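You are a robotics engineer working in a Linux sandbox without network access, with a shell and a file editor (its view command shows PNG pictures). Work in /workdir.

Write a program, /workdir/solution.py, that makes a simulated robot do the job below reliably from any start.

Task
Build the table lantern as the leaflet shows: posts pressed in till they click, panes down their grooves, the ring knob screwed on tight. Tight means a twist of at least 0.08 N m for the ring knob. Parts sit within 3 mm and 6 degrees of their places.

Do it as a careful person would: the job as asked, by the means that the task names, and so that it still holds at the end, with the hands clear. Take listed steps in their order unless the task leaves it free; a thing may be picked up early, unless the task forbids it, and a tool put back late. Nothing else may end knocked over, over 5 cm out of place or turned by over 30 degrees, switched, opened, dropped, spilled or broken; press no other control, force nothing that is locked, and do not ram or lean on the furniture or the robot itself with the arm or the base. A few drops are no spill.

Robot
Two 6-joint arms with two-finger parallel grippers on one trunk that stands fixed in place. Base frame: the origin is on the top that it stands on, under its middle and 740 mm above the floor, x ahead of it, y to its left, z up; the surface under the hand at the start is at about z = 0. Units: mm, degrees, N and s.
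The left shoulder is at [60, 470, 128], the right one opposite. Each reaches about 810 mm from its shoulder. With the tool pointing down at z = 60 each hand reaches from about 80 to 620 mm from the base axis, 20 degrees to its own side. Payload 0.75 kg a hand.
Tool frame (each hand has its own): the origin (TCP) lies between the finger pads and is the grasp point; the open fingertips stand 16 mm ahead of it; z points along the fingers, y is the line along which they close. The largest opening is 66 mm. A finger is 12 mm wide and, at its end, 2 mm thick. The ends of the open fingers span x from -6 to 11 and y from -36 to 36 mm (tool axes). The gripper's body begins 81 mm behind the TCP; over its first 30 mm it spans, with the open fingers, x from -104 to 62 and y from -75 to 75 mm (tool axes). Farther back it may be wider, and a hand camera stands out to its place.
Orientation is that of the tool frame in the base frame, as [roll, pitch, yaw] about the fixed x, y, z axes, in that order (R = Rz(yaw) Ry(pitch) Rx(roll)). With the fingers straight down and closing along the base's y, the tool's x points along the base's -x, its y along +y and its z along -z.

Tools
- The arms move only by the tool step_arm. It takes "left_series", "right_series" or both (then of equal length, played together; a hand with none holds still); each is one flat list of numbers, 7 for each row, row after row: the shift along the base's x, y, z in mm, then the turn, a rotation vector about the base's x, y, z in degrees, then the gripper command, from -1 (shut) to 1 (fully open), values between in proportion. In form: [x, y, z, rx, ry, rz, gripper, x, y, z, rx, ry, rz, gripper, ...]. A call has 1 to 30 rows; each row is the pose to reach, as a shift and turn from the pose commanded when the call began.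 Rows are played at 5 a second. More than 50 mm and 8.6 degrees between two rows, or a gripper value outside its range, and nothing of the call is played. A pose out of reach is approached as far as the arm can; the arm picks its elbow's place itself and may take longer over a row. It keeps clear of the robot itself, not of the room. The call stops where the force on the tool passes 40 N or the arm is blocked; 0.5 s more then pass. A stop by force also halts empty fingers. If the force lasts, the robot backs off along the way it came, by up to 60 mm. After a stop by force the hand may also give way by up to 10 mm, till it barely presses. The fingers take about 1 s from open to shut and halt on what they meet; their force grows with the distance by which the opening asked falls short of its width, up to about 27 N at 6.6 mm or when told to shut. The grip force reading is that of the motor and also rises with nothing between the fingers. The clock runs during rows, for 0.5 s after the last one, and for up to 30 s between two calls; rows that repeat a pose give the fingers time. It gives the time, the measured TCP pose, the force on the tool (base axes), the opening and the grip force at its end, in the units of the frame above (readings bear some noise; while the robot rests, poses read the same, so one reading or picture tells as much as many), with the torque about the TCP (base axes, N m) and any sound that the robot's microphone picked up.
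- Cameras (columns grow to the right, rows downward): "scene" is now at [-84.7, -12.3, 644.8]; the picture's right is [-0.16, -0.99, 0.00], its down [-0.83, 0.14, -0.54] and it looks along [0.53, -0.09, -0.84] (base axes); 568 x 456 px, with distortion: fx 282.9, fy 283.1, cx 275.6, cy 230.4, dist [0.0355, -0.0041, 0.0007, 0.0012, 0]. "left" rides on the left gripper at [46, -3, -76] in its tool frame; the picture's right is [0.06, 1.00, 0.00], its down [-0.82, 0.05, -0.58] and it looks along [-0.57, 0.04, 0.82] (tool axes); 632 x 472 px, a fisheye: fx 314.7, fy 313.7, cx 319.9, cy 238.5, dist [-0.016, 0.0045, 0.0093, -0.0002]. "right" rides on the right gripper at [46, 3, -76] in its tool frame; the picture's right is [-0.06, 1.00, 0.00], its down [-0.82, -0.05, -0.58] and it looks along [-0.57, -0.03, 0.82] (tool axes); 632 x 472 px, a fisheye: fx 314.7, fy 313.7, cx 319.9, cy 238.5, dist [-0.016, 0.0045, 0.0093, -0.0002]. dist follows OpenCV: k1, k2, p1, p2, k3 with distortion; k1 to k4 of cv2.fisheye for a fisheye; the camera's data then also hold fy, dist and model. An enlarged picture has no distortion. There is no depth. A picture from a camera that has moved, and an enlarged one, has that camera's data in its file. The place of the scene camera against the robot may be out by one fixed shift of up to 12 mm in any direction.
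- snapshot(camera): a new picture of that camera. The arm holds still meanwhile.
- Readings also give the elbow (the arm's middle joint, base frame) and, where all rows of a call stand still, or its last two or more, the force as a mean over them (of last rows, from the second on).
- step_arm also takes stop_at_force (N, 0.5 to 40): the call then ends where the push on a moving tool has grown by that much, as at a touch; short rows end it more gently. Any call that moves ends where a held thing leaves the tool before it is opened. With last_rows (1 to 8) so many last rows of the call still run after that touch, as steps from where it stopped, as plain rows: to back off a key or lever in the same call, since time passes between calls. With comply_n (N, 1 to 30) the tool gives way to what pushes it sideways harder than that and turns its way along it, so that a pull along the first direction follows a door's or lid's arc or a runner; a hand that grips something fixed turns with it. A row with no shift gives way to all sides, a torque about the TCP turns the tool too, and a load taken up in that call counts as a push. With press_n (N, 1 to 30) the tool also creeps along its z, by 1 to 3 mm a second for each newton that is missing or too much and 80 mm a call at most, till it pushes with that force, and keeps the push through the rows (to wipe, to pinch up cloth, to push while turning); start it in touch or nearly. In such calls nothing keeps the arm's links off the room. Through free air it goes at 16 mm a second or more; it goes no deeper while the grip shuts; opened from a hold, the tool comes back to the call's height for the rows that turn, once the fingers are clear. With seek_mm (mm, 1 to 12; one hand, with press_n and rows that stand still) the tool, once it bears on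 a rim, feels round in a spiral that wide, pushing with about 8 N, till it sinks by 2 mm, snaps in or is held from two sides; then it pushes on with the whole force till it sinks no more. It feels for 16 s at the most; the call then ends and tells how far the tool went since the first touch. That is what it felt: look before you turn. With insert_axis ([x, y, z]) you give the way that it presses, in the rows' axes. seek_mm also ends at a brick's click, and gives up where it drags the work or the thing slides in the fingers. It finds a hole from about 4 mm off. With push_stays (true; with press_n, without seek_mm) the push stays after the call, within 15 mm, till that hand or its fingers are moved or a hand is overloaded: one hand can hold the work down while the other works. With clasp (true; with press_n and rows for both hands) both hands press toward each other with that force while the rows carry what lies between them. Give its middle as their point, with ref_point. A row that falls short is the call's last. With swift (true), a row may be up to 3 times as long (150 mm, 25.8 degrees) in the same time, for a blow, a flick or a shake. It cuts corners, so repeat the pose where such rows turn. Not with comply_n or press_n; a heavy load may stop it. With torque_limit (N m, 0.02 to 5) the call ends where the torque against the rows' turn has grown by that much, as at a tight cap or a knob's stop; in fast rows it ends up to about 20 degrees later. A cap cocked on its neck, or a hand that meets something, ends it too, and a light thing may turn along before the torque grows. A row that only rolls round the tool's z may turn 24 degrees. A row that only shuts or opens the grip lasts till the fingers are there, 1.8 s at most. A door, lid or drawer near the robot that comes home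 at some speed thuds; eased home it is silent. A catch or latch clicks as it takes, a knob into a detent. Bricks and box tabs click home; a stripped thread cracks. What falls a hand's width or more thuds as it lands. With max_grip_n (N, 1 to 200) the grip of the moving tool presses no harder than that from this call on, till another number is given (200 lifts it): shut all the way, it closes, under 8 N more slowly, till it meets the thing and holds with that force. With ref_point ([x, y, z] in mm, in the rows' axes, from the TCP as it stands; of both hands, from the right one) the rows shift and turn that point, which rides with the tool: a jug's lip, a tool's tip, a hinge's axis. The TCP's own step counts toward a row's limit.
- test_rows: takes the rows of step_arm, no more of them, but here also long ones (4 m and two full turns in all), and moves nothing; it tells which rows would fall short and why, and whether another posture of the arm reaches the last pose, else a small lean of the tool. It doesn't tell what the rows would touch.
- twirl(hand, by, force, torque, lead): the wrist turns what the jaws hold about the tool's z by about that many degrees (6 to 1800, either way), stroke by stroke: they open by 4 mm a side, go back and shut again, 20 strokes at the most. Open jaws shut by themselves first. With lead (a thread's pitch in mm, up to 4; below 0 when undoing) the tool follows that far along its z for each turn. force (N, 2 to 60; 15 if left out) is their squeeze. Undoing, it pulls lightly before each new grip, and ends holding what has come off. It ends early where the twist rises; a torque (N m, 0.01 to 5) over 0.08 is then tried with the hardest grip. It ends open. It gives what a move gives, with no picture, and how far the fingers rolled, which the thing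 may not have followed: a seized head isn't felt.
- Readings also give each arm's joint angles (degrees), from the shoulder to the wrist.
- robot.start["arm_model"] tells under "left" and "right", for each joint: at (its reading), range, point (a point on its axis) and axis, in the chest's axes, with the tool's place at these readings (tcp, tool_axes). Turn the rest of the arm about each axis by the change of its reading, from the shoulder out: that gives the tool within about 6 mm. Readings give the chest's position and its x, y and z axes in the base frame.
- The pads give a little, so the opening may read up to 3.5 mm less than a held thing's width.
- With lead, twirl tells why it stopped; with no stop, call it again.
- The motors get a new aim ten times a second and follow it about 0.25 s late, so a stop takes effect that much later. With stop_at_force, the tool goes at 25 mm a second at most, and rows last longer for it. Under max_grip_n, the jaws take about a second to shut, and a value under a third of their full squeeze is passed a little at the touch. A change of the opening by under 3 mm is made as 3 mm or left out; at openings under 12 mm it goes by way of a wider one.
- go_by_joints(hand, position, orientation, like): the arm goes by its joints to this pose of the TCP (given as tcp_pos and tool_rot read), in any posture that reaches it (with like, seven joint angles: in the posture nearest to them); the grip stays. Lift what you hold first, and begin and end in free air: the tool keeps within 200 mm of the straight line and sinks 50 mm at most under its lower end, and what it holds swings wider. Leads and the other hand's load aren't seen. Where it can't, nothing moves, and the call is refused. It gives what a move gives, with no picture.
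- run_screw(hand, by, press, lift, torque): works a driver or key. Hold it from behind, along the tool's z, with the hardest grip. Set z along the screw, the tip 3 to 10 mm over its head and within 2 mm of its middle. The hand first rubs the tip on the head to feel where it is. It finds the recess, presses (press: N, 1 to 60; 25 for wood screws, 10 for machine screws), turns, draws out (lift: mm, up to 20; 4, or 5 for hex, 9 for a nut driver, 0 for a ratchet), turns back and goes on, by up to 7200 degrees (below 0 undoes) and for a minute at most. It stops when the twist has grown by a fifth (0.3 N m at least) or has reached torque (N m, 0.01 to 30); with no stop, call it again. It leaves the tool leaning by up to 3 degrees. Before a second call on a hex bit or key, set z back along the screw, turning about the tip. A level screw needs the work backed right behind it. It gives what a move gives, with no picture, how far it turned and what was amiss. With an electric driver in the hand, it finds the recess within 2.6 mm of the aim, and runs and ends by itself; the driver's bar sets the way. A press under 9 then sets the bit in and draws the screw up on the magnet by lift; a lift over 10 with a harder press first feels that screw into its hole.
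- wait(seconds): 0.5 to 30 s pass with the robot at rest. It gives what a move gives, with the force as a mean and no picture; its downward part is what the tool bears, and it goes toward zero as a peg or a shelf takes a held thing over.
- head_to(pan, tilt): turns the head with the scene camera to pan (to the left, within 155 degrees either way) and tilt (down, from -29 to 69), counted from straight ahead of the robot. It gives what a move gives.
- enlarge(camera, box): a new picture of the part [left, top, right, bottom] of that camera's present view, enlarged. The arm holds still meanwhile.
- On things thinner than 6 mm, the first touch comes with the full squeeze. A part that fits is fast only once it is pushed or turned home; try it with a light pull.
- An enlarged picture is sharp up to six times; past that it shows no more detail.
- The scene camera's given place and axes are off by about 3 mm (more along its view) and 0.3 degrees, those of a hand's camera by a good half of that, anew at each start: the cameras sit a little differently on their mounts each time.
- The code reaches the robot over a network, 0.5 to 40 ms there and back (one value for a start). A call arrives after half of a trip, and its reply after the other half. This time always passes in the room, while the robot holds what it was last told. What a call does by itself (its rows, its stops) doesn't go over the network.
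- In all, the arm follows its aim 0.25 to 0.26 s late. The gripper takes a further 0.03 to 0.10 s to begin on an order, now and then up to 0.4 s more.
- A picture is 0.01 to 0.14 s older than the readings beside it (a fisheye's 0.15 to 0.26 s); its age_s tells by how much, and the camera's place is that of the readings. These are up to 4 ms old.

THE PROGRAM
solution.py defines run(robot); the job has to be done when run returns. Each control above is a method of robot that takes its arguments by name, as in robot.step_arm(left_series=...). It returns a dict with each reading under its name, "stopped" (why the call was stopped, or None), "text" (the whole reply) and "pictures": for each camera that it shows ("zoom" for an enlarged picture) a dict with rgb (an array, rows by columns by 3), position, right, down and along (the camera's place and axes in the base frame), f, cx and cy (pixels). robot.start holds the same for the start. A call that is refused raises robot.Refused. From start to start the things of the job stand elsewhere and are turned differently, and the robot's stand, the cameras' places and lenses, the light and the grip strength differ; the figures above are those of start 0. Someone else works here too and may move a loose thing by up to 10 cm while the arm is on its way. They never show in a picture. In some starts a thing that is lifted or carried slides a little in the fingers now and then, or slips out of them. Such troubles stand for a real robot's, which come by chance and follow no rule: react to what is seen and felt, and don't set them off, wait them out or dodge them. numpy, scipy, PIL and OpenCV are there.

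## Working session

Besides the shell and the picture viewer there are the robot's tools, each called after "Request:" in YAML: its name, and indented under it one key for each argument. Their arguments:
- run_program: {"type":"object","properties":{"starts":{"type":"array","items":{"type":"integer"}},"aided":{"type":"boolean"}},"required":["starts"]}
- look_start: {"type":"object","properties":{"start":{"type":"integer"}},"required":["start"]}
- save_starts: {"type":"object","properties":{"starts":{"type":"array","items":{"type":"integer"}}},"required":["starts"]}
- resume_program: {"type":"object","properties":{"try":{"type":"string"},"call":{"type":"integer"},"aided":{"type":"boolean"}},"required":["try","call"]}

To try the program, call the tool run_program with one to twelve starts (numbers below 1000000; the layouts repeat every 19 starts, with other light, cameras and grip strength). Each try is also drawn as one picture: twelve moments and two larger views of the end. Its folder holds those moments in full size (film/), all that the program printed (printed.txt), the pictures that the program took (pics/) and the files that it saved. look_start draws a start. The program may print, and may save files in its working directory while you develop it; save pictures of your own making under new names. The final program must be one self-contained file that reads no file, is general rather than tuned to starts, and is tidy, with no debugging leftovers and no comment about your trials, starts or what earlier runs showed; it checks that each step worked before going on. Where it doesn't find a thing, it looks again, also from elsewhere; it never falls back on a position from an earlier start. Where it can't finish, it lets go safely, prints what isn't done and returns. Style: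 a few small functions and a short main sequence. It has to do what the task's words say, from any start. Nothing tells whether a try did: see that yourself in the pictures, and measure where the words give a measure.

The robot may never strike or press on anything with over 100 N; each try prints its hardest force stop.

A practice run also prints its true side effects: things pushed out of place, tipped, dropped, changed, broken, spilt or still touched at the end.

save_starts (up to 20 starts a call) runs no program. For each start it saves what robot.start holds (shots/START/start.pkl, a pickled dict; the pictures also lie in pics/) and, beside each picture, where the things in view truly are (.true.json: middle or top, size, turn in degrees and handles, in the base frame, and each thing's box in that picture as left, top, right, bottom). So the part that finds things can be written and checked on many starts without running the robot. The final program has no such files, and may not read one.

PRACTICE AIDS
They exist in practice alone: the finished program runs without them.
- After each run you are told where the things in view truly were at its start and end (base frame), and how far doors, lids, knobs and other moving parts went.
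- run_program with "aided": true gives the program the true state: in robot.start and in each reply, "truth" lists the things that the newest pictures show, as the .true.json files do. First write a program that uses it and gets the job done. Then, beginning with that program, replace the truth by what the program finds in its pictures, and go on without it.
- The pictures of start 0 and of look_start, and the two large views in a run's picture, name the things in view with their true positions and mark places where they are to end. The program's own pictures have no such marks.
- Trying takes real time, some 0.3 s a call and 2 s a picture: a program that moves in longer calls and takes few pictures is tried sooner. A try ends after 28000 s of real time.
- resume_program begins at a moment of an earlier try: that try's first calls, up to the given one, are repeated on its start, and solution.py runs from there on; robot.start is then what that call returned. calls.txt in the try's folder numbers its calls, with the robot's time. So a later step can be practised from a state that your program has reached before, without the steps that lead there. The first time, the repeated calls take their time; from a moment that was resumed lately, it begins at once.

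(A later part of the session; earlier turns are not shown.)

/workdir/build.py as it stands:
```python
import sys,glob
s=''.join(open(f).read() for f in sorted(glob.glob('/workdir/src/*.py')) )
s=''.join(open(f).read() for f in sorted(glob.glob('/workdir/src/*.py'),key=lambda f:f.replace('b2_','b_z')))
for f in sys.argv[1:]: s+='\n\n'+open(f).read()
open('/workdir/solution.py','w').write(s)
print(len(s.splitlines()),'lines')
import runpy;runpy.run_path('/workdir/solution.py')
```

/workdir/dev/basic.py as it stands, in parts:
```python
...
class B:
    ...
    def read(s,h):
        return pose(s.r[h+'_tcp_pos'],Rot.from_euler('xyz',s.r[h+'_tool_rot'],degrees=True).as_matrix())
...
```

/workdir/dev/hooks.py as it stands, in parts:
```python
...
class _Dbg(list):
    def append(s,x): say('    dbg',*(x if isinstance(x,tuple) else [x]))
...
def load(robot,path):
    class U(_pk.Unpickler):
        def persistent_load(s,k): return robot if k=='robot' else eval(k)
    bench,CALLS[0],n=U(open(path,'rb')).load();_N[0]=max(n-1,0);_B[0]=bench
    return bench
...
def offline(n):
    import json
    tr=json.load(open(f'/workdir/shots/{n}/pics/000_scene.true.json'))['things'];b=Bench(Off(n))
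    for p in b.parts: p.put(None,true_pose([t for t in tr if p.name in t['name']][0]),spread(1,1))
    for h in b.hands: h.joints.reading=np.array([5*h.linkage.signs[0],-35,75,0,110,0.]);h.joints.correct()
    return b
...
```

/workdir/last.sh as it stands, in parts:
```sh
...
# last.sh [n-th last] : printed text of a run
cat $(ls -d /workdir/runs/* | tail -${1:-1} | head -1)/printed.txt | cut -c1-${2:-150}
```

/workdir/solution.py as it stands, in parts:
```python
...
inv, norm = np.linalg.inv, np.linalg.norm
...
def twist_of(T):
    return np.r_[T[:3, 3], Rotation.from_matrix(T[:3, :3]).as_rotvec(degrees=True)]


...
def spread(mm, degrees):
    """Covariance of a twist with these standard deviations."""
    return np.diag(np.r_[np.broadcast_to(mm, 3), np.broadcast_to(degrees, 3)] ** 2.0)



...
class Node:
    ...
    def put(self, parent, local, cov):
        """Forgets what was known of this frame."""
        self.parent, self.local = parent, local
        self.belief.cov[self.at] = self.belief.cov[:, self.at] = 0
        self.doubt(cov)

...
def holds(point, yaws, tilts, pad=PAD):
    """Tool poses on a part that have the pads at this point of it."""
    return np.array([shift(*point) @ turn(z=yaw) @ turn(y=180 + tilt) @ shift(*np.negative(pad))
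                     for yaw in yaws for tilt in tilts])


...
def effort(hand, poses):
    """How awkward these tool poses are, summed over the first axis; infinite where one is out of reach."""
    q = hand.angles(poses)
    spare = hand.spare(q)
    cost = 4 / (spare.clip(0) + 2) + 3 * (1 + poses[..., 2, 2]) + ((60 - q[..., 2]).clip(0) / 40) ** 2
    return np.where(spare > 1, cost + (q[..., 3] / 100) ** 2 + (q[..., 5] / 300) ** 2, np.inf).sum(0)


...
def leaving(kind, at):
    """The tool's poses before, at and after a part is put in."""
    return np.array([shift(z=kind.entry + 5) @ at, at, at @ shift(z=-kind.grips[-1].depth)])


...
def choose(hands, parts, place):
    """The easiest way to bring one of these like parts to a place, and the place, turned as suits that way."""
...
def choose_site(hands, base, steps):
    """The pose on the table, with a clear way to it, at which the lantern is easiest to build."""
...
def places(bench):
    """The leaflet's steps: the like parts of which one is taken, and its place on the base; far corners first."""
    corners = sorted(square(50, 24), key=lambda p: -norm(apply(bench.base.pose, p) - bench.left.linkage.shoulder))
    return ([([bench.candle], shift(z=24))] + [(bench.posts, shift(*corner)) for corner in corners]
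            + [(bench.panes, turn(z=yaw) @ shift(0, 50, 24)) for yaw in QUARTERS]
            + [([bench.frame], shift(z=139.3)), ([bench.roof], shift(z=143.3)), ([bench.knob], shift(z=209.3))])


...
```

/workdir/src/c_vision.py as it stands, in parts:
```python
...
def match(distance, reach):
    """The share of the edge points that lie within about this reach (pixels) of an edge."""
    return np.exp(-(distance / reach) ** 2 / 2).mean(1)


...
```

```bash
cd /workdir && export OMP_NUM_THREADS=1 OPENBLAS_NUM_THREADS=1 && python3 build.py dev/hooks.py && cat > dev/site.py <<'E'
exec(open('/workdir/solution.py').read())
import warnings;warnings.simplefilter('ignore')
if not _os.environ.get('V'): say=lambda *a:None
for n in map(int,_sys.argv[1:]):
    t0=t1=_time.time();b=offline(n);here=b.base.pose;out=[]
    try:
        S=choose_site(b.hands,b.base,places(b));b.base.local=S;t1=_time.time()
        for parts,place in places(b):
            w,pl=choose(b.hands,parts,S@place);out.append('%s%.1f'%(''.join(h.hand.name[0] for h in w.holds),w.cost+effort(w.holds[-1].hand,leaving(w.part.kind,pl@w.holds[-1].pose))))
            w.part.put(b.base,inv(S)@pl,spread(1,1));parts.remove(w.part)
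    except Trouble as e: out.append(str(e));S=b.base.pose
    print(n,S[:2,3],(S-here)[:2,3],twist_of(S@inv(here))[5].round(),*out,'%.0fs %.0fs'%(t1-t0,_time.time()-t1),flush=True)
E
V=1 python3 dev/site.py 7 10 2>&1 | tail -40; python3 - <<'E'
import json
for n in range(19):
    tr=json.load(open(f'/workdir/shots/{n}/pics/000_scene.true.json'))['things']
    print(n,' | '.join('%s %d,%d@%d'%(t['name'][:6],t['centre'][0],t['centre'][1],t['yaw']) for t in tr if not t['name'].startswith(('corner','snow'))))
E
```

```text
1576 lines
    dbg ring knob inf 0 [291.  15.]
    dbg roof 1.569001985928169 0 [291.  15.]
    dbg top frame 2.707958543164402 0 [291.  15.]
    dbg pane 2.7791213765017497 0 [291.  15.]
    dbg pane 3.2338505523862766 0 [291.  15.]
    dbg pane 1.4500420735976807 0 [291.  15.]
    dbg pane 1.1958694072564067 0 [291.  15.]
    dbg post 2.025233916678965 0 [291.  15.]
    dbg post 2.3834875795905677 0 [291.  15.]
    dbg post 1.9248822355810113 0 [291.  15.]
    dbg post 2.7257631475949116 0 [291.  15.]
    dbg candle 1.6802576542626366 0 [291.  15.]
 TROUBLE there is no place for the lantern that the hands reach c0
7 [291.  15.] [0. 0.] 0.0 there is no place for the lantern that the hands reach 0s 10s
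    dbg ring knob 9.453820063564699 1438 [200. -10.]
    dbg roof 1.4449973506221905 1078 [215. -37.]
    dbg top frame 3.1065043790297464 776 [215. -37.]
    dbg pane 2.292152712811867 558 [215. -37.]
    dbg pane 3.4130036864218414 8 [220. -10.]
    dbg pane inf 0 [220. -10.]
    dbg pane 2.3144964685986045 0 [220. -10.]
    dbg post 4.292354628976151 0 [220. -10.]
    dbg post 3.0291491080531117 0 [220. -10.]
    dbg post 3.6804314153983793 0 [220. -10.]
    dbg post 3.0440629843680913 0 [220. -10.]
    dbg candle 2.963787038580856 0 [220. -10.]
 TROUBLE there is no place for the lantern that the hands reach c0
10 [215. -37.] [0. 0.] 0.0 there is no place for the lantern that the hands reach 0s 5s
0 cast l 307,-36@-45 | beeswa 157,-289@-110 | top fr 317,-221@-82 | lanter 259,-427@37 | ring k 462,-111@93 | post b 234,238@-111 | pane b 422,222@-92 | lanter 617,22@-92
1 cast l 218,14@-43 | beeswa 422,-267@101 | top fr 245,-374@4 | lanter 253,-183@-93 | ring k 107,-148@148 | pane b 310,255@-97 | lanter 520,34@-86 | post b 136,302@-113
2 cast l 285,95@-136 | beeswa 78,-316@-105 | top fr 156,-90@102 | lanter 324,-94@125 | ring k 290,-221@-143 | lanter 525,41@-89 | pane b 316,342@-94 | post b 33,186@-111
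3 cast l 212,26@39 | beeswa 195,-303@161 | top fr 139,-179@-176 | lanter 375,-184@-60 | ring k 392,-331@67 | pane b 371,300@-99 | lanter 581,10@-89 | post b 154,246@-124
4 cast l 157,11@-2 | beeswa 98,-161@-22 | top fr 253,-344@158 | lanter 228,-175@-99 | ring k 291,91@-7 | lanter 450,-57@-91 | pane b 254,317@-93 | post b 58,242@-100
5 cast l 305,98@95 | beeswa 180,-242@-21 | top fr 356,-97@-144 | lanter 473,-305@-178 | ring k 231,-374@-116 | post b 237,303@-108 | pane b 421,291@-96 | lanter 617,126@-93
6 cast l 302,104@15 | beeswa 432,13@-107 | top fr 144,-266@143 | lanter 427,-212@-90 | ring k 344,-80@131 | post b 238,333@-122 | pane b 413,303@-92 | lanter 612,64@-90
7 cast l 291,15@-20 | beeswa 194,-277@60 | top fr 238,-168@-93 | lanter 451,-326@-107 | ring k 8,-264@-42 | pane b 395,220@-89 | lanter 572,24@-91 | post b 125,175@-100
8 cast l 210,-43@-71 | beeswa 319,-227@-103 | top fr 122,-264@151 | lanter 397,-88@93 | ring k 251,-175@-28 | pane b 365,252@-83 | lanter 576,9@-90 | post b 106,169@-125
9 cast l 357,-45@167 | beeswa 207,-402@114 | top fr 293,-206@-95 | lanter 446,-255@-94 | ring k 139,-209@-95 | pane b 415,152@-89 | post b 181,172@-71 | lanter 629,-113@-90
10 cast l 215,-37@12 | beeswa 222,-386@-31 | top fr 155,-259@15 | lanter 338,-228@-96 | ring k 348,-470@-30 | lanter 521,-30@-90 | pane b 295,175@-99 | post b 126,163@-77
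11 cast l 329,97@-155 | beeswa 238,-221@-131 | top fr 207,-82@-5 | lanter 380,-185@-67 | ring k 359,-372@157 | lanter 578,75@-88 | pane b 364,347@-97 | post b 97,188@-60
12 cast l 369,-23@-77 | beeswa 461,-337@68 | top fr 312,-208@-94 | lanter 450,-230@-90 | ring k 182,-196@-59 | pane b 384,217@-87 | post b 232,220@-92 | lanter 624,-11@-90
13 cast l 316,10@-103 | beeswa 309,-414@48 | top fr 104,-191@-29 | lanter 332,-150@179 | ring k 446,-304@160 | pane b 397,254@-96 | post b 142,159@-100 | lanter 631,-47@-89
14 cast l 375,17@2 | beeswa 245,-219@177 | top fr 376,-181@-9 | lanter 369,-397@21 | ring k 61,-145@47 | pane b 421,260@-93 | post b 172,109@-113 | lanter 627,-77@-90
15 cast l 361,50@-21 | beeswa 433,-353@135 | top fr 181,-172@96 | lanter 365,-207@-71 | ring k 314,-348@39 | pane b 434,320@-89 | post b 171,278@-102 | lanter 621,70@-90
16 cast l 208,49@-147 | beeswa 249,-409@-108 | top fr 103,-197@48 | lanter 313,-218@148 | ring k 177,-382@-132 | pane b 356,299@-74 | post b 178,288@-100 | lanter 556,74@-91
17 cast l 181,35@-17 | beeswa 209,-288@-137 | top fr 327,-154@-144 | lanter 356,-363@165 | ring k 132,-313@27 | pane b 389,157@-88 | post b 131,241@-92 | lanter 574,28@-89
18 cast l 287,-36@-116 | beeswa 244,-462@-78 | top fr 287,-247@179 | lanter 453,-297@107 | ring k 239,-408@141 | pane b 405,213@-78 | post b 216,242@-84 | lanter 624,6@-91
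```

Request:
run_program:
  starts: [5,3]

```text
start 5: the program ran to its end; ended at 674 s after 364 calls; force stops 0; side effects: none; picture: runs/026_start5/film.png
truly, at the start (base frame, mm): cast lantern base middle [305.0, 98.0, 17.0], turned 95.0 degrees; snowflake pane middle [429.0, 368.0, 64.0], turned -6.0 degrees; snowflake pane middle [423.0, 318.0, 64.0], turned -6.0 degrees; snowflake pane middle [418.0, 268.0, 64.0], turned -6.0 degrees; snowflake pane middle [413.0, 219.0, 64.0], turned -6.0 degrees; beeswax candle middle [180.0, -242.0, 35.0], turned -21.0 degrees; top frame middle [356.0, -97.0, 6.0], turned -144.0 degrees; lantern roof middle [473.0, -305.0, 38.0], turned -178.0 degrees; corner post middle [260.0, 374.0, 76.0], turned -108.0 degrees; corner post middle [244.0, 327.0, 76.0], turned -108.0 degrees; corner post middle [229.0, 279.0, 76.0], turned -108.0 degrees; corner post middle [213.0, 232.0, 76.0], turned -108.0 degrees; ring knob middle [231.0, -374.0, 8.0], turned -116.0 degrees; post board middle [237.0, 303.0, 11.0], turned -108.0 degrees; pane board middle [421.0, 291.0, 13.0], turned -96.0 degrees; lantern leaflet middle [617.0, 126.0, 133.0], turned -93.0 degrees
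truly, at the end (base frame, mm): cast lantern base middle [289.0, 82.0, 17.0], turned 85.0 degrees; snowflake pane middle [294.0, 132.0, 81.0], turned -5.0 degrees; snowflake pane middle [239.0, 87.0, 81.0], turned -95.0 degrees; snowflake pane middle [285.0, 32.0, 81.0], turned -5.0 degrees; snowflake pane middle [338.0, 77.0, 81.0], turned -95.0 degrees; beeswax candle middle [289.0, 83.0, 59.0], turned -118.0 degrees; top frame middle [289.0, 83.0, 145.0], turned 175.0 degrees; lantern roof middle [474.0, -300.0, 38.0], turned -177.0 degrees; corner post middle [244.0, 137.0, 79.0], turned -95.0 degrees; corner post middle [343.0, 128.0, 79.0], turned -5.0 degrees; corner post middle [235.0, 37.0, 79.0], turned -5.0 degrees; corner post middle [334.0, 28.0, 79.0], turned -95.0 degrees; ring knob middle [231.0, -374.0, 8.0], turned -116.0 degrees; lantern leaflet middle [617.0, 126.0, 133.0], turned -93.0 degrees
Not finished: the right arm was stopped in row 4 (right hand): the held thing left the tool; the commanded pose is now the measured one
END c364 t674 r1107 step 11

start 3: the program ran to its end; ended at 115 s after 47 calls; force stops 0; side effects: none; picture: runs/026_start3/film.png
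truly, at the start (base frame, mm): cast lantern base middle [212.0, 26.0, 17.0], turned 39.0 degrees; snowflake pane middle [383.0, 376.0, 64.0], turned -9.0 degrees; snowflake pane middle [375.0, 326.0, 64.0], turned -9.0 degrees; snowflake pane middle [367.0, 277.0, 64.0], turned -9.0 degrees; snowflake pane middle [359.0, 228.0, 64.0], turned -9.0 degrees; beeswax candle middle [195.0, -303.0, 35.0], turned 161.0 degrees; top frame middle [139.0, -179.0, 6.0], turned -176.0 degrees; lantern roof middle [375.0, -184.0, 38.0], turned -60.0 degrees; corner post middle [196.0, 308.0, 76.0], turned -124.0 degrees; corner post middle [168.0, 266.0, 76.0], turned -124.0 degrees; corner post middle [141.0, 225.0, 76.0], turned -124.0 degrees; corner post middle [113.0, 183.0, 76.0], turned -124.0 degrees; ring knob middle [392.0, -331.0, 8.0], turned 67.0 degrees; pane board middle [371.0, 300.0, 13.0], turned -99.0 degrees; lantern leaflet middle [581.0, 10.0, 133.0], turned -89.0 degrees; post board middle [154.0, 246.0, 11.0], turned -124.0 degrees
truly, at the end (base frame, mm): cast lantern base middle [275.0, 54.0, 17.0], turned 77.0 degrees; snowflake pane middle [383.0, 376.0, 64.0], turned -9.0 degrees; snowflake pane middle [375.0, 326.0, 64.0], turned -9.0 degrees; snowflake pane middle [367.0, 277.0, 64.0], turned -9.0 degrees; snowflake pane middle [359.0, 228.0, 64.0], turned -9.0 degrees; beeswax candle middle [147.0, -357.0, 35.0], turned 163.0 degrees; top frame middle [139.0, -179.0, 6.0], turned -176.0 degrees; lantern roof middle [375.0, -184.0, 38.0], turned -60.0 degrees; corner post middle [196.0, 308.0, 76.0], turned -124.0 degrees; corner post middle [168.0, 266.0, 76.0], turned -124.0 degrees; corner post middle [141.0, 225.0, 76.0], turned -124.0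 degrees; corner post middle [113.0, 183.0, 76.0], turned -124.0 degrees; ring knob middle [392.0, -331.0, 8.0], turned 67.0 degrees
Not finished: the candle is not where it was expected
END c47 t115 r213 step 1
```

```bash
cd /workdir && cat runs/026_start5/log.txt | cut -c1-190 | head -150
```

```text
  [000 c4] left>left 0.79 n168 d[-0.3 -0.2  1.8  0.2 -0.   0. ] chi2 sd[0.2 0.2 0.7 0.2 0.2 0.2]
  [001 c8] right>right 0.94 n166 d[-2.5  1.5  1.9  0.1  0.1  0.1] chi5 sd[0.2 0.2 0.7 0.2 0.2 0.2]
  [--- c20] scene>leaflet hidden
  [002 c20] scene>leaflet 0.83 n422 d[ 1.3  1.7 -1.8 -0.7  0.2  1.5] chi6 sd[0.7 1.4 0.9 0.3 0.2 0.5]
  [--- c20] scene>base hidden
  [003 c20] scene>base 0.87 n378 d[ 3.4 -2.4  1.1 -0.   0.4 -7.4] chi4 sd[1.1 0.5 1.5 0.3 0.3 0.5]
  [--- c20] scene>post board hidden
  [004 c20] scene>post board 0.87 n1060 d[-3.6 -3.8 -2.7  0.2 -0.1 -8.5] chi5 sd[1.1 0.8 1.5 0.2 0.2 0.3]
  [--- c20] scene>pane board hidden
  [005 c20] scene>pane board 0.74 n1020 d[ 0.   1.5 -2.4  0.2 -0.1 -1.3] chi5 sd[0.7 1.1 1.  0.2 0.2 0.5]
  [--- c20] scene>roof hidden
  [006 c20] scene>roof 0.79 n286 d[ -0.8  -1.9  -4.   -0.4  -0.5 -16.4] chi29 sd[1.6 0.9 1.7 0.2 0.2 0.7]
  [--- c20] scene>top frame hidden
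  [007 c20] scene>top frame 0.87 n411 d[ 9.9  5.1 -1.7 -0.   0.2 17.8] chi15 sd[0.8 0.8 1.3 0.2 0.2 0.6]
  [--- c20] scene>candle hidden
  [008 c20] scene>candle 0.97 n88 d[ 3.7 -2.8 -3.1 -0.6 -0.6  3.1] chi20 sd[0.9 0.8 1.8 0.2 0.2 5.5]
  [--- c20] scene>ring knob hidden
  [009 c20] scene>ring knob 0.62 n94 d[-0.3  1.3  0.1  0.1  1.5 -0.4] chi1 sd[1.6 2.2 1.1 0.2 3.1 0.9]
 peer right [ -4.  -10.8 114.8   9.3  71.7 -66.5]
  [010 c22] right>roof 0.77 n509 d[20.4 -2.9 -4.  -1.1 -0.4 -4.7] chi20 sd[0.7 1.1 1.  0.5 0.4 0.5]
 peer right [ 62.5   1.3 109.8   5.4  49.9 -15.7]
  [011 c24] right>base 0.81 n891 d[ 7.7 -0.7  2.8 -0.5 -0.6 -1.2] chi5 sd[0.4 0.9 0.6 0.3 0.3 0.3]
 peer left [-10.6 -22.4 119.4   0.1  82.9 109.6]
  [012 c27] left>post board 0.79 n625 d[ -3.4 -12.1   1.6  -1.1  -1.1  -4.1] chi16 sd[1.2 0.4 1.6 0.3 0.4 0.3]
 peer left [-73.9   0.7  96.1   0.   83.1 -58.4]
  [013 c29] left>base 0.90 n918 d[ 0.4  1.4 -0.8 -0.3  1.  -0.8] chi5 sd[0.5 0.3 0.7 0.3 0.3 0.2]
== base c30 t71 r135
    dbg ring knob 8.681214706787133 1500 [303.3  95.5]
    dbg roof 3.9949402302100947 1078 [303.3  95.5]
    dbg top frame 2.5642680597201903 776 [230.  30.]
    dbg pane 1.1410820827730404 558 [230.  30.]
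    dbg pane 1.9035127661183924 401 [230.  50.]
    dbg pane 1.1344142763180312 288 [303.3  95.5]
    dbg pane 1.001549741948815 207 [303.3  95.5]
    dbg post 1.3634491378901632 149 [303.3  95.5]
    dbg post 1.2166322590068162 107 [303.3  95.5]
    dbg post 1.523135048940367 77 [303.3  95.5]
    dbg post 1.284189318146682 55 [303.3  95.5]
    dbg candle 2.442836559698339 40 [270.  70.]
 site [270.   70.    0.    0.    0.  -20.1] from [303.3  95.5   0.   -0.    0.    3.9] c30 t71 r143
  [014 c32] left>base 0.87 n643 d[ 1.2  2.3  1.8 -0.3  0.6  0. ] chi4 sd[0.2 0.2 0.5 0.4 0.4 0.2]
  [015 c35] left>base 0.83 n548 d[ 0.   0.7 -0.1 -0.1  0.3  0.1] chi2 sd[0.2 0.2 0.4 0.3 0.3 0.2]
 grabbed gap 48.6 hold err [-0.4  0.   1.6 -0.   0.2  0. ] grip 33.0
  [016 c43] left>base 0.84 n611 d[ 4.2  6.5  0.5  0.   0.3 13.2] chi6 sd[0.3 0.2 0.4 0.3 0.3 0.2]
  [017 c45] scene>base 0.82 n816 d[ 1.4 -0.2 -0.8  0.   0.1  0.5] chi3 sd[0.7 0.3 1.  0.2 0.2 0.2]
    dbg ring knob 8.754028743979793 1500 [287.  80.]
    dbg roof 2.9864059830031353 1078 [287.  80.]
    dbg top frame 3.6570480514237094 776 [287.  80.]
    dbg pane 1.1183162466484498 558 [287.  80.]
    dbg pane 1.4831425450118194 401 [287.  80.]
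    dbg pane 1.2118664461627788 288 [287.  80.]
    dbg pane 1.006293049415088 207 [287.  80.]
    dbg post 1.38510732353165 149 [287.  80.]
    dbg post 1.2294724251054256 107 [287.  80.]
    dbg post 1.6566091302627641 77 [287.  80.]
    dbg post 1.3476864139073799 55 [287.  80.]
    dbg candle 2.8095931900307445 40 [287.  80.]
 site [287.   80.    0.    0.    0.   -5.9] from [287.   80.    0.   -0.    0.   -5.9] c45 t105 r193
== 1 candle c45 t105 r193
 way 1.3 [('right', [6.0, 4.0, 61.0, 42.0, -155.0, 7.0])]
  [018 c47] right>candle 0.99 n96 d[ 0.6 -2.2  0.4 -0.3 -0.1 -0.1] chi1 sd[0.7 0.6 0.4 0.5 0.6 3.6]
  [019 c50] right>candle 0.98 n96 d[ 0.4 -0.3 -0.2 -0.5 -0.7 -0.8] chi2 sd[0.5 0.5 0.2 0.5 0.5 2.7]
 grabbed gap 38.8 hold err [ 0.4 -0.   0.4  0.   0.1 -0. ] grip 32.7
 lifted 38.8 [0.5, -0.7, -1.8] [0.03, -0.03, -0.01] c52 t123 r215
 put_in c52 t123 r215
 peer left [-38.7  24.4  67.1  -9.   92.4 111.5]
  [020 c55] right>base 0.81 n400 d[-4.2  2.   2.9 -0.2 -0.  -1. ] chi6 sd[0.3 0.2 0.6 0.4 0.4 0.2]
  [021 c55] right>candle 0.98 n96 d[-0.5 -0.3  0.7 -0.3 -0.1 -0. ] chi1 sd[1.5 0.9 0.3 0.8 1.3 0.5]
  [022 c56] left>base 0.76 n733 d[ 0.2  1.   1.7 -0.2  0.2 -0.3] chi2 sd[0.5 0.4 0.7 0.3 0.3 0.2]
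  [023 c56] left>candle 0.91 n120 d[ 3.3 -2.8  0.3 -2.4 -1.2  0. ] chi41 sd[0.5 0.5 0.6 0.5 0.4 0.6]
  [024 c57] scene>base 0.79 n614 d[ 0.4  0.4 -0.9  0.1  0.   0.2] chi2 sd[0.6 0.2 0.9 0.2 0.2 0.2]
  [025 c57] scene>candle 0.91 n94 d[-1.   1.6 -0.4  0.2  0.6  0.1] chi8 sd[0.3 0.6 0.8 0.4 0.3 0.6]
 hover [-1.3  0.5 14.6  0.3  0.6 -0.2] q [ 61.9  41.5  53.9  16.4  71.1 124.2]
  [026 c61] right>base 0.84 n445 d[-0.1 -0.1  0.8 -0.  -0.2 -0.1] chi3 sd[0.2 0.2 0.3 0.2 0.2 0.2]
  [027 c61] right>candle 0.98 n96 d[-0.1 -0.  -0.2 -0.   0.1 -0. ] chi1 sd[0.3 0.3 0.2 0.3 0.3 0.5]
  [028 c62] left>base 0.79 n838 d[ 0.2  0.4  0.9 -0.1 -0.  -0.1] chi3 sd[0.3 0.3 0.5 0.2 0.2 0.2]
  [029 c62] left>candle 0.91 n140 d[ 1.6 -2.2 -0.4 -1.2 -0.6  0.1] chi30 sd[0.3 0.4 0.4 0.3 0.2 0.5]
 hover [ 0.2  0.2 13.4 -0.3  0.4  0.1] q [ 61.8  41.3  54.4  16.6  70.9 123.7]
 enter True [ 1.1 -0.5 -0.4 -0.2 -0.3  0. ] [0.5, -1.9, 4.2] [-0.06, -0.06, 0.03]
 down [ 0.6 -0.2 -0.4 -0.1 -0.2 -0.1] [0.8, 1.2, 3.8] [-0.15, 0.0, -0.01] 38.8
  [030 c73] right>base 0.80 n595 d[-0.1  0.1  0.5 -0.3 -0.5 -0.1] chi7 sd[0.2 0.2 0.4 0.2 0.2 0.2]
  [031 c73] right>candle 1.00 n96 d[-0.1 -0.1 -0.4  0.2 -0.1 -0.1] chi0 sd[0.8 0.8 0.5 0.7 0.7 1. ]
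  [032 c74] left>base 0.77 n990 d[ 0.1 -0.  -0.  -0.3  0.1  0. ] chi3 sd[0.3 0.2 0.4 0.2 0.2 0.1]
  [033 c74] left>candle 0.95 n138 d[ 0.1 -0.7 -0.8 -0.2 -0.1 -0.2] chi2 sd[0.5 0.5 0.3 0.4 0.4 1. ]
  [034 c75] scene>base 0.80 n824 d[ 0.3 -0.  -0.6 -0.  -0.   0.1] chi1 sd[0.5 0.2 0.8 0.1 0.1 0.2]
  [035 c75] scene>candle 0.97 n102 d[-0.2 -0.1 -0.4 -0.1  0.2  0.1] chi1 sd[0.4 0.7 0.7 0.4 0.3 1. ]
 sits [-0.4 -0.4 -0.7  0.  -0.  -0. ]
== 2 post c75 t151 r270
 way 1.0 [('left', [3.0, 0.0, 91.0, 0.0, 175.0, 0.0])]
  [036 c79] left>post board 0.75 n691 d[-1.3 -0.8  0.3 -0.1  0.1  0. ] chi1 sd[0.4 0.2 0.6 0.1 0.2 0.2]
  [037 c79] left>post 0.88 n264 d[ 0.1  0.  -0.4  0.   0.1 -0.1] chi0 sd[0.5 0.2 0.5 0.1 0.3 0.7]
  [038 c82] left>post board 0.81 n644 d[-0.5  0.5 -0.3  0.   0.   0. ] chi1 sd[0.4 0.3 0.3 0.1 0.2 0.1]
  [039 c82] left>post 0.94 n297 d[ 0.1  0.  -0.2 -0.   0.   0.1] chi1 sd[0.5 0.2 0.2 0.1 0.3 0.6]
 grabbed gap 15.2 hold err [-1.1  0.   1.3 -0.  -0.   0. ] grip 33.0
 lifted 15.2 [0.2, -0.1, -2.0] [-0.02, -0.01, -0.02] c85 t180 r304
 put_in c85 t180 r304
 peer right [ 34.9  13.4  98.1  31.6  61.7 -84. ]
  [040 c88] left>base 0.76 n504 d[-0.7  0.4  0.6 -0.1  0.3 -0.1] chi1 sd[0.3 0.3 0.6 0.2 0.2 0.3]
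  [041 c88] left>post 0.86 n281 d[ 1.2  1.   0.7  0.6 -0.1 -0.1] chi2 sd[0.7 0.3 0.6 0.2 0.4 0.5]
  [042 c89] right>base 0.78 n566 d[ 1.1  0.2 -1.1 -0.2 -0.  -0.1] chi1 sd[0.6 0.9 0.6 0.2 0.2 0.3]
  [043 c89] right>post 0.89 n358 d[-0.6  0.3 -0.1 -0.2  0.   0.2] chi1 sd[1.1 0.4 0.8 0.2 0.5 0.5]
  [044 c90] scene>base 0.81 n581 d[ 0.2  0.2 -0.3  0.1  0.   0.1] chi1 sd[0.4 0.2 0.7 0.1 0.1 0.1]
  [045 c90] scene>post 0.78 n92 d[ 0.   0.4 -0.1  0.  -0.2  1. ] chi4 sd[0.4 0.5 0.9 0.2 0.4 0.5]
 hover [ 3.2  1.4 18.8  0.1 -0.9  0.1] q [-57.1  32.3  61.3  -4.2  82.1  39.3]
  [046 c96] left>base 0.78 n554 d[-0.2 -0.1  0.  -0.   0.2  0.1] chi1 sd[0.2 0.2 0.4 0.2 0.1 0.2]
  [047 c96] left>post 0.85 n281 d[-0.   0.1 -0.1  0.   0.1  0. ] chi0 sd[0.4 0.2 0.4 0.1 0.3 0.4]
  [048 c97] right>base 0.83 n715 d[-0.4 -0.2 -0.2 -0.1 -0.   0.1] chi1 sd[0.4 0.7 0.4 0.2 0.1 0.2]
  [049 c97] right>post 0.90 n447 d[-0.  -0.1  0.3 -0.  -0.2 -0. ] chi1 sd[0.8 0.3 0.6 0.2 0.3 0.4]
 hover [ 0.5  1.6 18.2  0.  -0.6  0.1] q [-56.9  32.3  61.3  -4.1  82.5  39.4]
 enter True [ 1.   0.7  6.1 -0.  -0.1 -0. ] [2.3, -4.0, 0.7] [-0.05, -0.02, 0.02]
 down [ 1.1  0.9  1.1  0.5 -0.4 -0. ] [3.3, -4.5, 0.6] [-0.03, -0.01, 0.03] 15.2
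   ~~ ['heard: snap']
  [050 c111] left>base 0.80 n920 d[ 0.1  0.1  0.7  0.1 -0.  -0.1] chi1 sd[0.2 0.2 0.4 0.2 0.1 0.2]
  [051 c111] left>post 0.91 n255 d[ 0.   0.2 -0.7  0.1  0.2  0.2] chi1 sd[0.5 0.3 0.9 0.2 0.3 0.8]
  [052 c112] right>base 0.83 n1355 d[-0.1 -0.2 -0.3 -0.2  0.   0. ] chi1 sd[0.3 0.6 0.3 0.2 0.1 0.1]
  [053 c112] right>post 0.89 n566 d[-0.1 -0.1  0.1 -0.1 -0.1  0. ] chi0 sd[0.7 0.3 0.5 0.1 0.3 0.6]
  [054 c113] scene>base 0.82 n816 d[ 0.2  0.2 -0.3  0.1  0.   0.1] chi1 sd[0.4 0.2 0.7 0.1 0.1 0.1]
  [055 c113] scene>post 0.85 n192 d[-0.   0.2 -0.4 -0.  -0.   0.7] chi2 sd[0.3 0.4 0.7 0.2 0.2 0.5]
 sits [-0.   0.1 -0.1  0.   0.1  0.1]
== 3 post c113 t218 r387
 way 0.9 [('left', [5.0, 0.0, 91.0, -0.0, -175.0, -0.0])]
  [056 c117] left>post board 0.77 n841 d[-1.1 -0.5  0.4  0.   0.1 -0.2] chi1 sd[0.3 0.2 0.6 0.1 0.2 0.2]
  [057 c117] left>post 0.89 n181 d[-0.2  0.  -0.6  0.   0.1  0. ] chi1 sd[0.4 0.3 0.5 0.2 0.2 0.6]
  [058 c120] left>post board 0.79 n693 d[-0.8 -0.6 -1.1 -0.2  0.1  0. ] chi3 sd[0.4 0.2 0.3 0.1 0.2 0.1]
  [059 c120] left>post 0.87 n262 d[ 0.1 -0.1 -0.4 -0.1  0.  -0. ] chi1 sd[0.4 0.2 0.3 0.1 0.2 0.5]
 grabbed gap 15.2 hold err [-0.8  0.   0.9 -0.  -0.5  0. ] grip 33.0
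 lifted 15.2 [0.5, -1.2, -1.4] [0.02, 0.01, 0.02] c123 t245 r424
 put_in c123 t245 r424
 peer right [ 41.4  12.9  98.7  32.1  66.1 -91.7]
  [060 c126] left>base 0.84 n482 d[ 0.7 -0.4 -0.1 -0.2 -0.2  0. ] chi0 sd[0.3 0.4 0.8 0.2 0.3 0.2]
  [061 c126] left>post 0.83 n261 d[ 1.6  0.9  1.9  0.5 -0.2 -0.3] chi4 sd[0.6 0.3 0.5 0.2 0.3 0.4]
  [062 c127] right>base 0.81 n602 d[ 1.1 -0.4 -1.1 -0.3 -0.2 -0.1] chi1 sd[0.4 0.8 0.5 0.3 0.2 0.3]
  [063 c127] right>post 0.92 n323 d[-0.   0.2  0.2 -0.   0.   0. ] chi0 sd[0.6 0.8 0.8 0.3 0.3 0.5]
  [064 c128] scene>base 0.76 n525 d[ 0.3  0.2 -0.3  0.1  0.   0. ] chi1 sd[0.4 0.2 0.6 0.1 0.1 0.1]
  [065 c128] scene>post 0.70/0.70 n201 d[ 0.  -0.1 -0.   0.2  0.2 -0.4] chi2 sd[0.5 0.3 0.9 0.2 0.3 0.5]
 hover [ 0.6 -0.5 17.  -0.6 -0.2 -0.1] q [-65.8  24.   75.6  -4.4  81.5 -59.2]
  [066 c130] left>base 0.84 n398 d[-0.2 -0.3 -0.3 -0.  -0.   0. ] chi1 sd[0.2 0.3 0.6 0.2 0.2 0.2]
  [067 c130] left>post 0.82 n250 d[-0.3  0.1  0.   0.1  0.1 -0.1] chi1 sd[0.4 0.2 0.4 0.1 0.2 0.4]
  [068 c131] right>base 0.80 n683 d[-0.  -0.2  0.  -0.1 -0.   0. ] chi0 sd[0.3 0.6 0.3 0.2 0.1 0.2]
  [069 c131] right>post 0.89 n387 d[-0.3  0.3 -0.2 -0.   0.1  0.2] chi1 sd[0.4 0.5 0.6 0.3 0.2 0.4]
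 hover [ 0.5 -0.1 16.8 -0.5 -0.1 -0.1] q [-65.8  24.   75.7  -4.4  81.5 -59.2]
 enter True [-0.1  0.7  3.9  0.1  0.1 -0. ] [0.3, 0.4, 0.5] [-0.03, -0.05, 0.03]
 down [ 0.2  0.2  1.1  0.  -0.   0.1] [0.6, -0.6, 10.1] [0.25, 0.06, 0.0] 15.2
   ~~ ['heard: snap']
  [070 c138] left>base 0.77 n1009 d[ 0.1 -0.6  0.4  0.  -0.1  0. ] chi1 sd[0.3 0.3 0.6 0.1 0.2 0.1]
  [071 c138] left>post 0.74/0.74 n191 d[-0.1 -0.1  0.5  0.  -0.  -0.3] chi0 sd[0.4 0.4 1.  0.2 0.2 0.8]
  [072 c139] right>base 0.85 n1239 d[-0.5 -0.1 -0.1 -0.2 -0.   0.1] chi2 sd[0.3 0.4 0.3 0.2 0.1 0.2]
  [073 c139] right>post 0.92 n541 d[-0.2  0.  -0.1 -0.1  0.1  0.1] chi0 sd[0.4 0.5 0.6 0.3 0.2 0.7]
  [074 c140] scene>base 0.80 n859 d[ 0.2  0.1 -0.2  0.1  0.  -0. ] chi1 sd[0.4 0.2 0.6 0.1 0.1 0.1]
  [075 c140] scene>post 0.80 n208 d[ 0.2  0.1 -0.2  0.1 -0.   0.1] chi0 sd[0.5 0.3 0.8 0.2 0.2 0.6]
```

View /workdir/runs/026_start5/film.png

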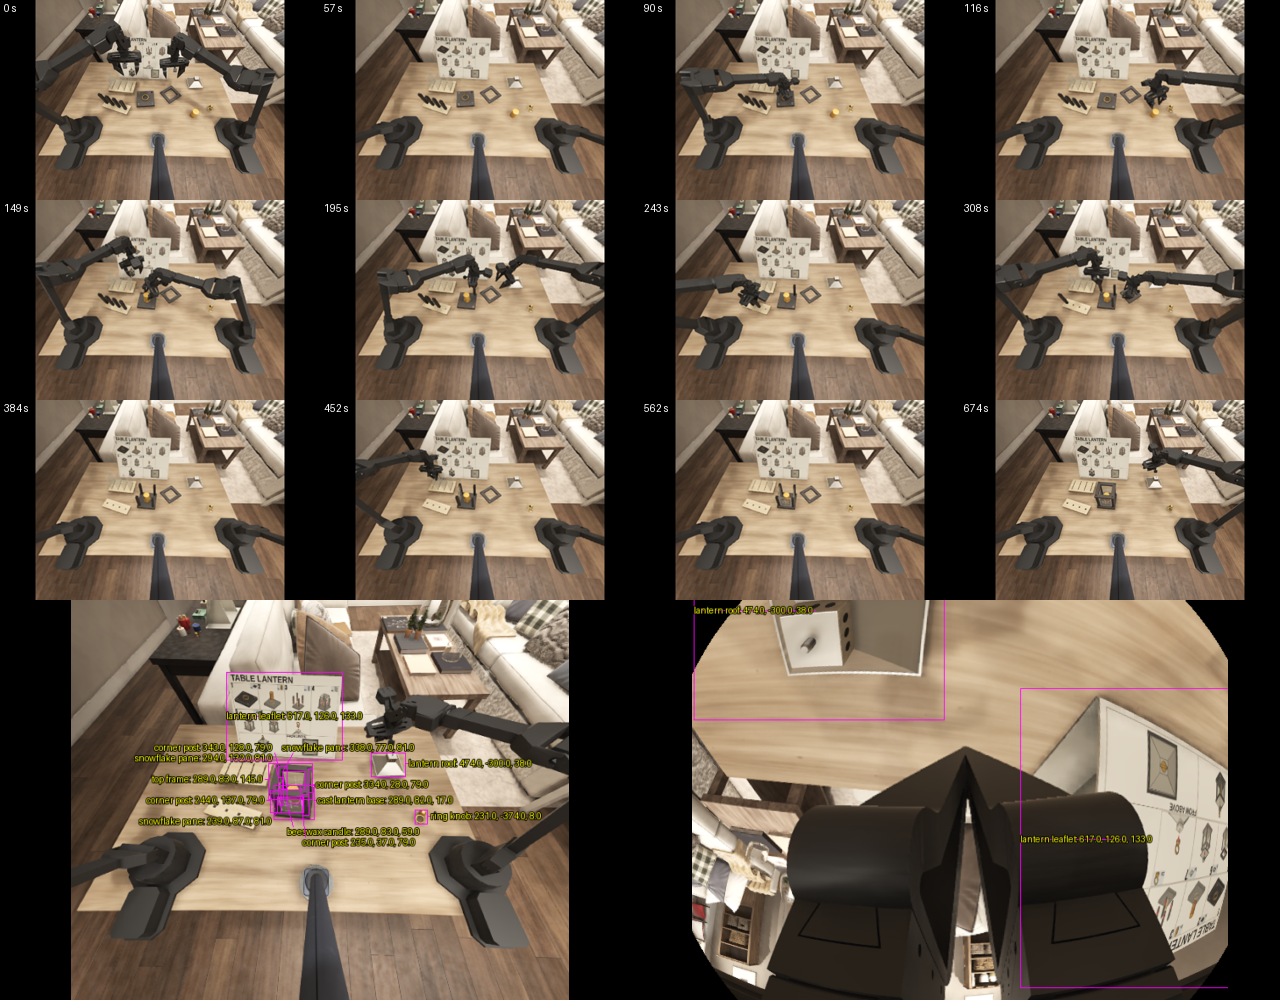

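```bash
cd /workdir && cat > lg.py <<'E'
#!/usr/bin/env python3
"""lg.py RUN [from_step [to_step]] [-a]: compact log"""
import sys,re,glob
a=[x for x in sys.argv[1:] if x[0]!='-'];full='-a' in sys.argv;brief='-b' in sys.argv
d=a[0] if '/' in a[0] else sorted(glob.glob('/workdir/runs/*'+a[0]+'*'))[-1]
lo,hi=(list(map(int,a[1:]))+[-1,99][len(a)-1:])[:2];step=-1
for l in open(d+'/log.txt'):
    l=l.rstrip()
    m=re.match(r'== (\d+|base)',l)
    if m: step=0 if m[1]=='base' else int(m[1])
    if not lo<=step<=hi: continue
    if not full:
        m=re.match(r'  \[(\d+) c\d+\] \S+>[a-z ]+ ([\d./]+) n\d+ .*chi(\d+)',l)
        if m and 'NO' not in l and float(m[2].split('/')[-1])>(.52 if brief else .6) and int(m[3])<(60 if brief else 30): continue
        if 'hidden' in l or l.startswith((' peer',' put_in')) or ('dbg' in l and step==0): continue
        if brief and l.startswith((' hover',' grabbed',' lifted',' down','   ~~ [\'heard: snap')) or brief and l.startswith(' enter True'): continue
        l=l.split(' sd[')[0]+(' NO' if l.endswith('NO') else '') if ' sd[' in l else l
    print(re.sub(r' +',' ',l).replace('[ ','[').replace('. ',' ')[:210])
E
chmod +x lg.py; ./lg.py 026_start5 4; ./lg.py 026_start3
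```

```text
== 4 post c140 t272 r486
 way 1.0 [('left', [5.0, 0.0, 91.0, -0.0, -175.0, -0.0])]
 grabbed gap 15.2 hold err [-0 -0 0.2 -0 0.2 0 ] grip 33.1
 lifted 15.2 [0.3, -0.2, -1.9] [0.0, -0.02, 0.05] c149 t298 r518
 hover [0.3 -0.8 16.9 -0.6 -0.1 -0.1] q [-48.3 21.1 79.6 -4.3 82.3 -41.7]
 hover [0.2 -0.1 16.5 -0.5 -0.1 -0 ] q [-48.2 21.2 79.6 -4.4 82.3 -41.6]
 enter True [0.3 -0.1 3.3 -0 -0 0.1] [-0.1, -0.1, 0.4] [0.06, 0.05, -0.01]
 down [0.4 -0.2 1 -0.1 -0.1 0.2] [0.6, 0.3, 8.9] [0.2, 0.2, -0.02] 15.2
 ~~ ['heard: snap']
 sits [0 0 -0.2 0.1 0 0 ]
== 5 post c170 t326 r575
 way 0.7 [('left', [0.0, 5.0, 91.0, 125.0, -125.0, 5.0])]
 grabbed gap 15.2 hold err [0.6 -0 -0.1 0 0.2 -0 ] grip 32.7
 lifted 15.2 [0.6, 1.9, -1.6] [-0.02, -0.03, -0.01] c179 t348 r601
 hover [1.1 0.9 19.6 0.6 -0.5 -0 ] q [-58.5 8.3 97.8 -4.3 75.9 -51.5]
 hover [0.4 0.1 17.3 0.4 -0.4 -0.1] q [-58.5 8.5 98.1 -4.4 75.7 -51.4]
 enter True [0.2 -0 2.9 -0 0.1 -0 ] [0.0, -0.3, 0.2] [0.05, 0.03, 0.01]
 down [0.6 0.3 1.3 -0.1 -0.2 0.1] [-1.2, 0.2, 9.9] [0.26, 0.11, -0.01] 15.2
 ~~ ['heard: snap']
 sits [0.1 0 -0.1 -0 0 -0.2]
== 6 pane c198 t373 r650
 way 0.6 [('left', [4.0, 0.0, 95.0, 0.0, 180.0, 0.0])]
 grabbed gap 1.9 hold err [1 0 0.4 -0 0.1 0 ] grip 32.9
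 lifted 1.9 [-0.5, 0.9, -1.7] [-0.04, -0.02, -0.02] c207 t395 r673
 hover [-2.2 -0.3 129.1 -0.8 0.3 -0.1] q [-54.6 10.2 73.6 -1.2 95.8 -48.8]
 hover [0 0.3 128.6 -0.6 0 -0.1] q [-54.6 10.3 73.6 -0.9 95.5 -48.8]
 enter True [0 -1.2 116.9 0 0.1 -0.2] [1.9, -2.1, 0.7] [-0.02, 0.02, -0.05]
 down [1.1 -0.5 0.6 -0.2 -0.1 0.3] [-1.0, -0.1, 8.8] [0.08, 0.07, 0.01] 1.9
 sits [0.4 -0.3 -0 1.2 0.1 -0 ]
== 7 pane c233 t433 r737
 way 0.6 [('left', [4.0, 0.0, 95.0, 0.0, 180.0, 0.0])]
 grabbed gap 1.9 hold err [0.6 -0 1 -0 -0.1 -0 ] grip 32.3
 lifted 1.9 [0.0, 0.9, -1.0] [0.0, -0.02, 0.01] c242 t455 r762
 hover [-0.6 0.3 130.1 0.2 -0.6 -0 ] q [-64.8 13.1 69.4 -0.4 97.3 30.8]
 hover [0.3 0.2 129.9 0.1 -0.7 -0.1] q [-64.8 13.3 69.1 -0.5 97.4 30.9]
 enter True [1 -0.3 115 -0.3 -0.1 -0 ] [2.2, -2.5, 0.6] [-0.01, 0.04, -0.03]
 down [0.8 1.1 0.5 0.1 -0.1 0.2] [0.5, 0.0, 10.1] [0.1, 0.1, -0.07] 1.9
 sits [0.2 -0.5 -0.4 -0.1 0.3 -0.2]
== 8 pane c263 t490 r831
 way 0.6 [('left', [4.0, 0.0, 95.0, 0.0, 180.0, 0.0])]
 grabbed gap 1.9 hold err [-0.6 0 0 0 -0 -0 ] grip 32.8
 lifted 1.9 [0.2, -0.4, -1.3] [0.02, -0.02, -0.04] c272 t513 r856
 hover [-0.1 -1.5 132.1 -1 -0.5 -0.1] q [-62.5 30.5 41.6 -0.3 106.5 -56.7]
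 hover [0.3 0.2 127.7 -0.4 -0.3 -0 ] q [-62.5 30.3 42.9 -0 105.7 -56.6]
 enter True [-0.5 -0.9 116.9 -0.2 0 -0.1] [3.0, -5.1, 0.9] [0.03, 0.02, 0.02]
 down [1 -0.5 1.5 0 -0.2 0.1] [0.7, 0.9, 6.8] [0.16, 0.31, -0.06] 1.9
 sits [-0.1 0.6 -0.2 1.3 0.4 0.3]
== 9 pane c296 t549 r928
 way 0.5 [('left', [3.0, 0.0, 95.0, 0.0, 175.0, 0.0])]
 grabbed gap 1.9 hold err [0.4 -0 2 0 0 0 ] grip 32.9
 lifted 1.9 [0.6, 0.5, -1.3] [-0.01, -0.07, -0.03] c305 t573 r955
 TROUBLE the right hand has no place to look from c306
 hover [-0.3 -0 130.3 0.5 -0.3 -0.2] q [-53.4 23.7 53.4 -3.5 98.8 41.8]
 hover [0.2 0.2 129.3 0.5 -0.2 -0.2] q [-53.4 23.9 53.2 -3.5 98.9 41.9]
 enter True [0.3 1.1 114.2 -0 0 -0 ] [2.2, -5.4, 1.3] [-0.04, 0.0, 0.03]
 down [0.7 1 0.3 0.2 -0.1 0 ] [0.2, 0.2, 7.4] [0.34, 0.02, 0.0] 1.9
 sits [0.1 -0.1 -0.1 0.9 0.2 0.1]
== 10 top frame c322 t599 r1002
 way 4.1 [('left', [50.0, -1.0, 19.0, 119.0, 119.0, -16.0])]
 grabbed gap 21.7 hold err [-1.6 0 0.9 -0 -0.5 -0 ] grip 33.0
 lifted 21.7 [-1.6, 3.1, -2.4] [0.03, -0.09, -0.03] c331 t621 r1026
 hover [0.3 0.1 14.7 -0.7 -0.2 0.2] q [-50.2 17.1 79.1 -11.6 73 47.7]
 hover [-0.3 0.1 13.2 -0 -0.6 -0.2] q [-50.6 17.3 78.9 -10.9 73.1 47.6]
 enter True [0.4 -0.4 0.5 -0.1 -0.3 0.1] [2.8, -2.5, -0.2] [0.11, 0.05, -0.01]
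 down [0.5 -0.4 0.1 -0.4 -0.2 -0.1] [-1.4, 0.7, 4.5] [0.14, -0.07, 0.08] 21.7
 sits [-0.1 0.2 0 0.1 0.1 -0.1]
== 11 roof c353 t648 r1077
 way 1.5 [('right', [-1.0, 0.0, 66.0, 0.0, 155.0, 0.0])]
 grabbed gap 33.4 hold err [-1.6 0 1.7 -0 0 -0 ] grip 32.9
 lifted 33.4 [-0.1, -0.6, -4.0] [0.04, -0.06, -0.01] c363 t671 r1103
 !! step_arm stopped in row 4 (right hand): the held thing left the tool; the commanded pose is now the measured one []
 TROUBLE the right arm was stopped in row 4 (right hand): the held thing left the tool; the commanded pose is now the measured one c364
END c364 t674 r1107
 [010 c22] right>roof 0.55/0.55 n532 d[-0.1 12.3 9.4 1.1 -2.4 0.1] chi8
== base c30 t69 r139
 site [290 60 0 0 0 78.3] from [210.4 24.9 0 0 -0 39.3] c30 t69 r148
 grabbed gap 48.2 hold err [0.7 -0 1 -0 0 -0 ] grip 33.1
 site [275.5 53.3 0 0 0 77 ] from [275.5 53.3 0 -0 -0 77 ] c45 t106 r202
== 1 candle c45 t106 r202
 way 1.1 [('right', [3.0, 5.0, 62.0, 86.0, -148.0, 7.0])]
 [018 c47] right>candle 0.06/0.08 n96 d[-6.6 -7.9 -1.8 -0.1 0.4 -0 ] chi23 NO
 TROUBLE the candle is not where it was expected c47
END c47 t115 r213
```

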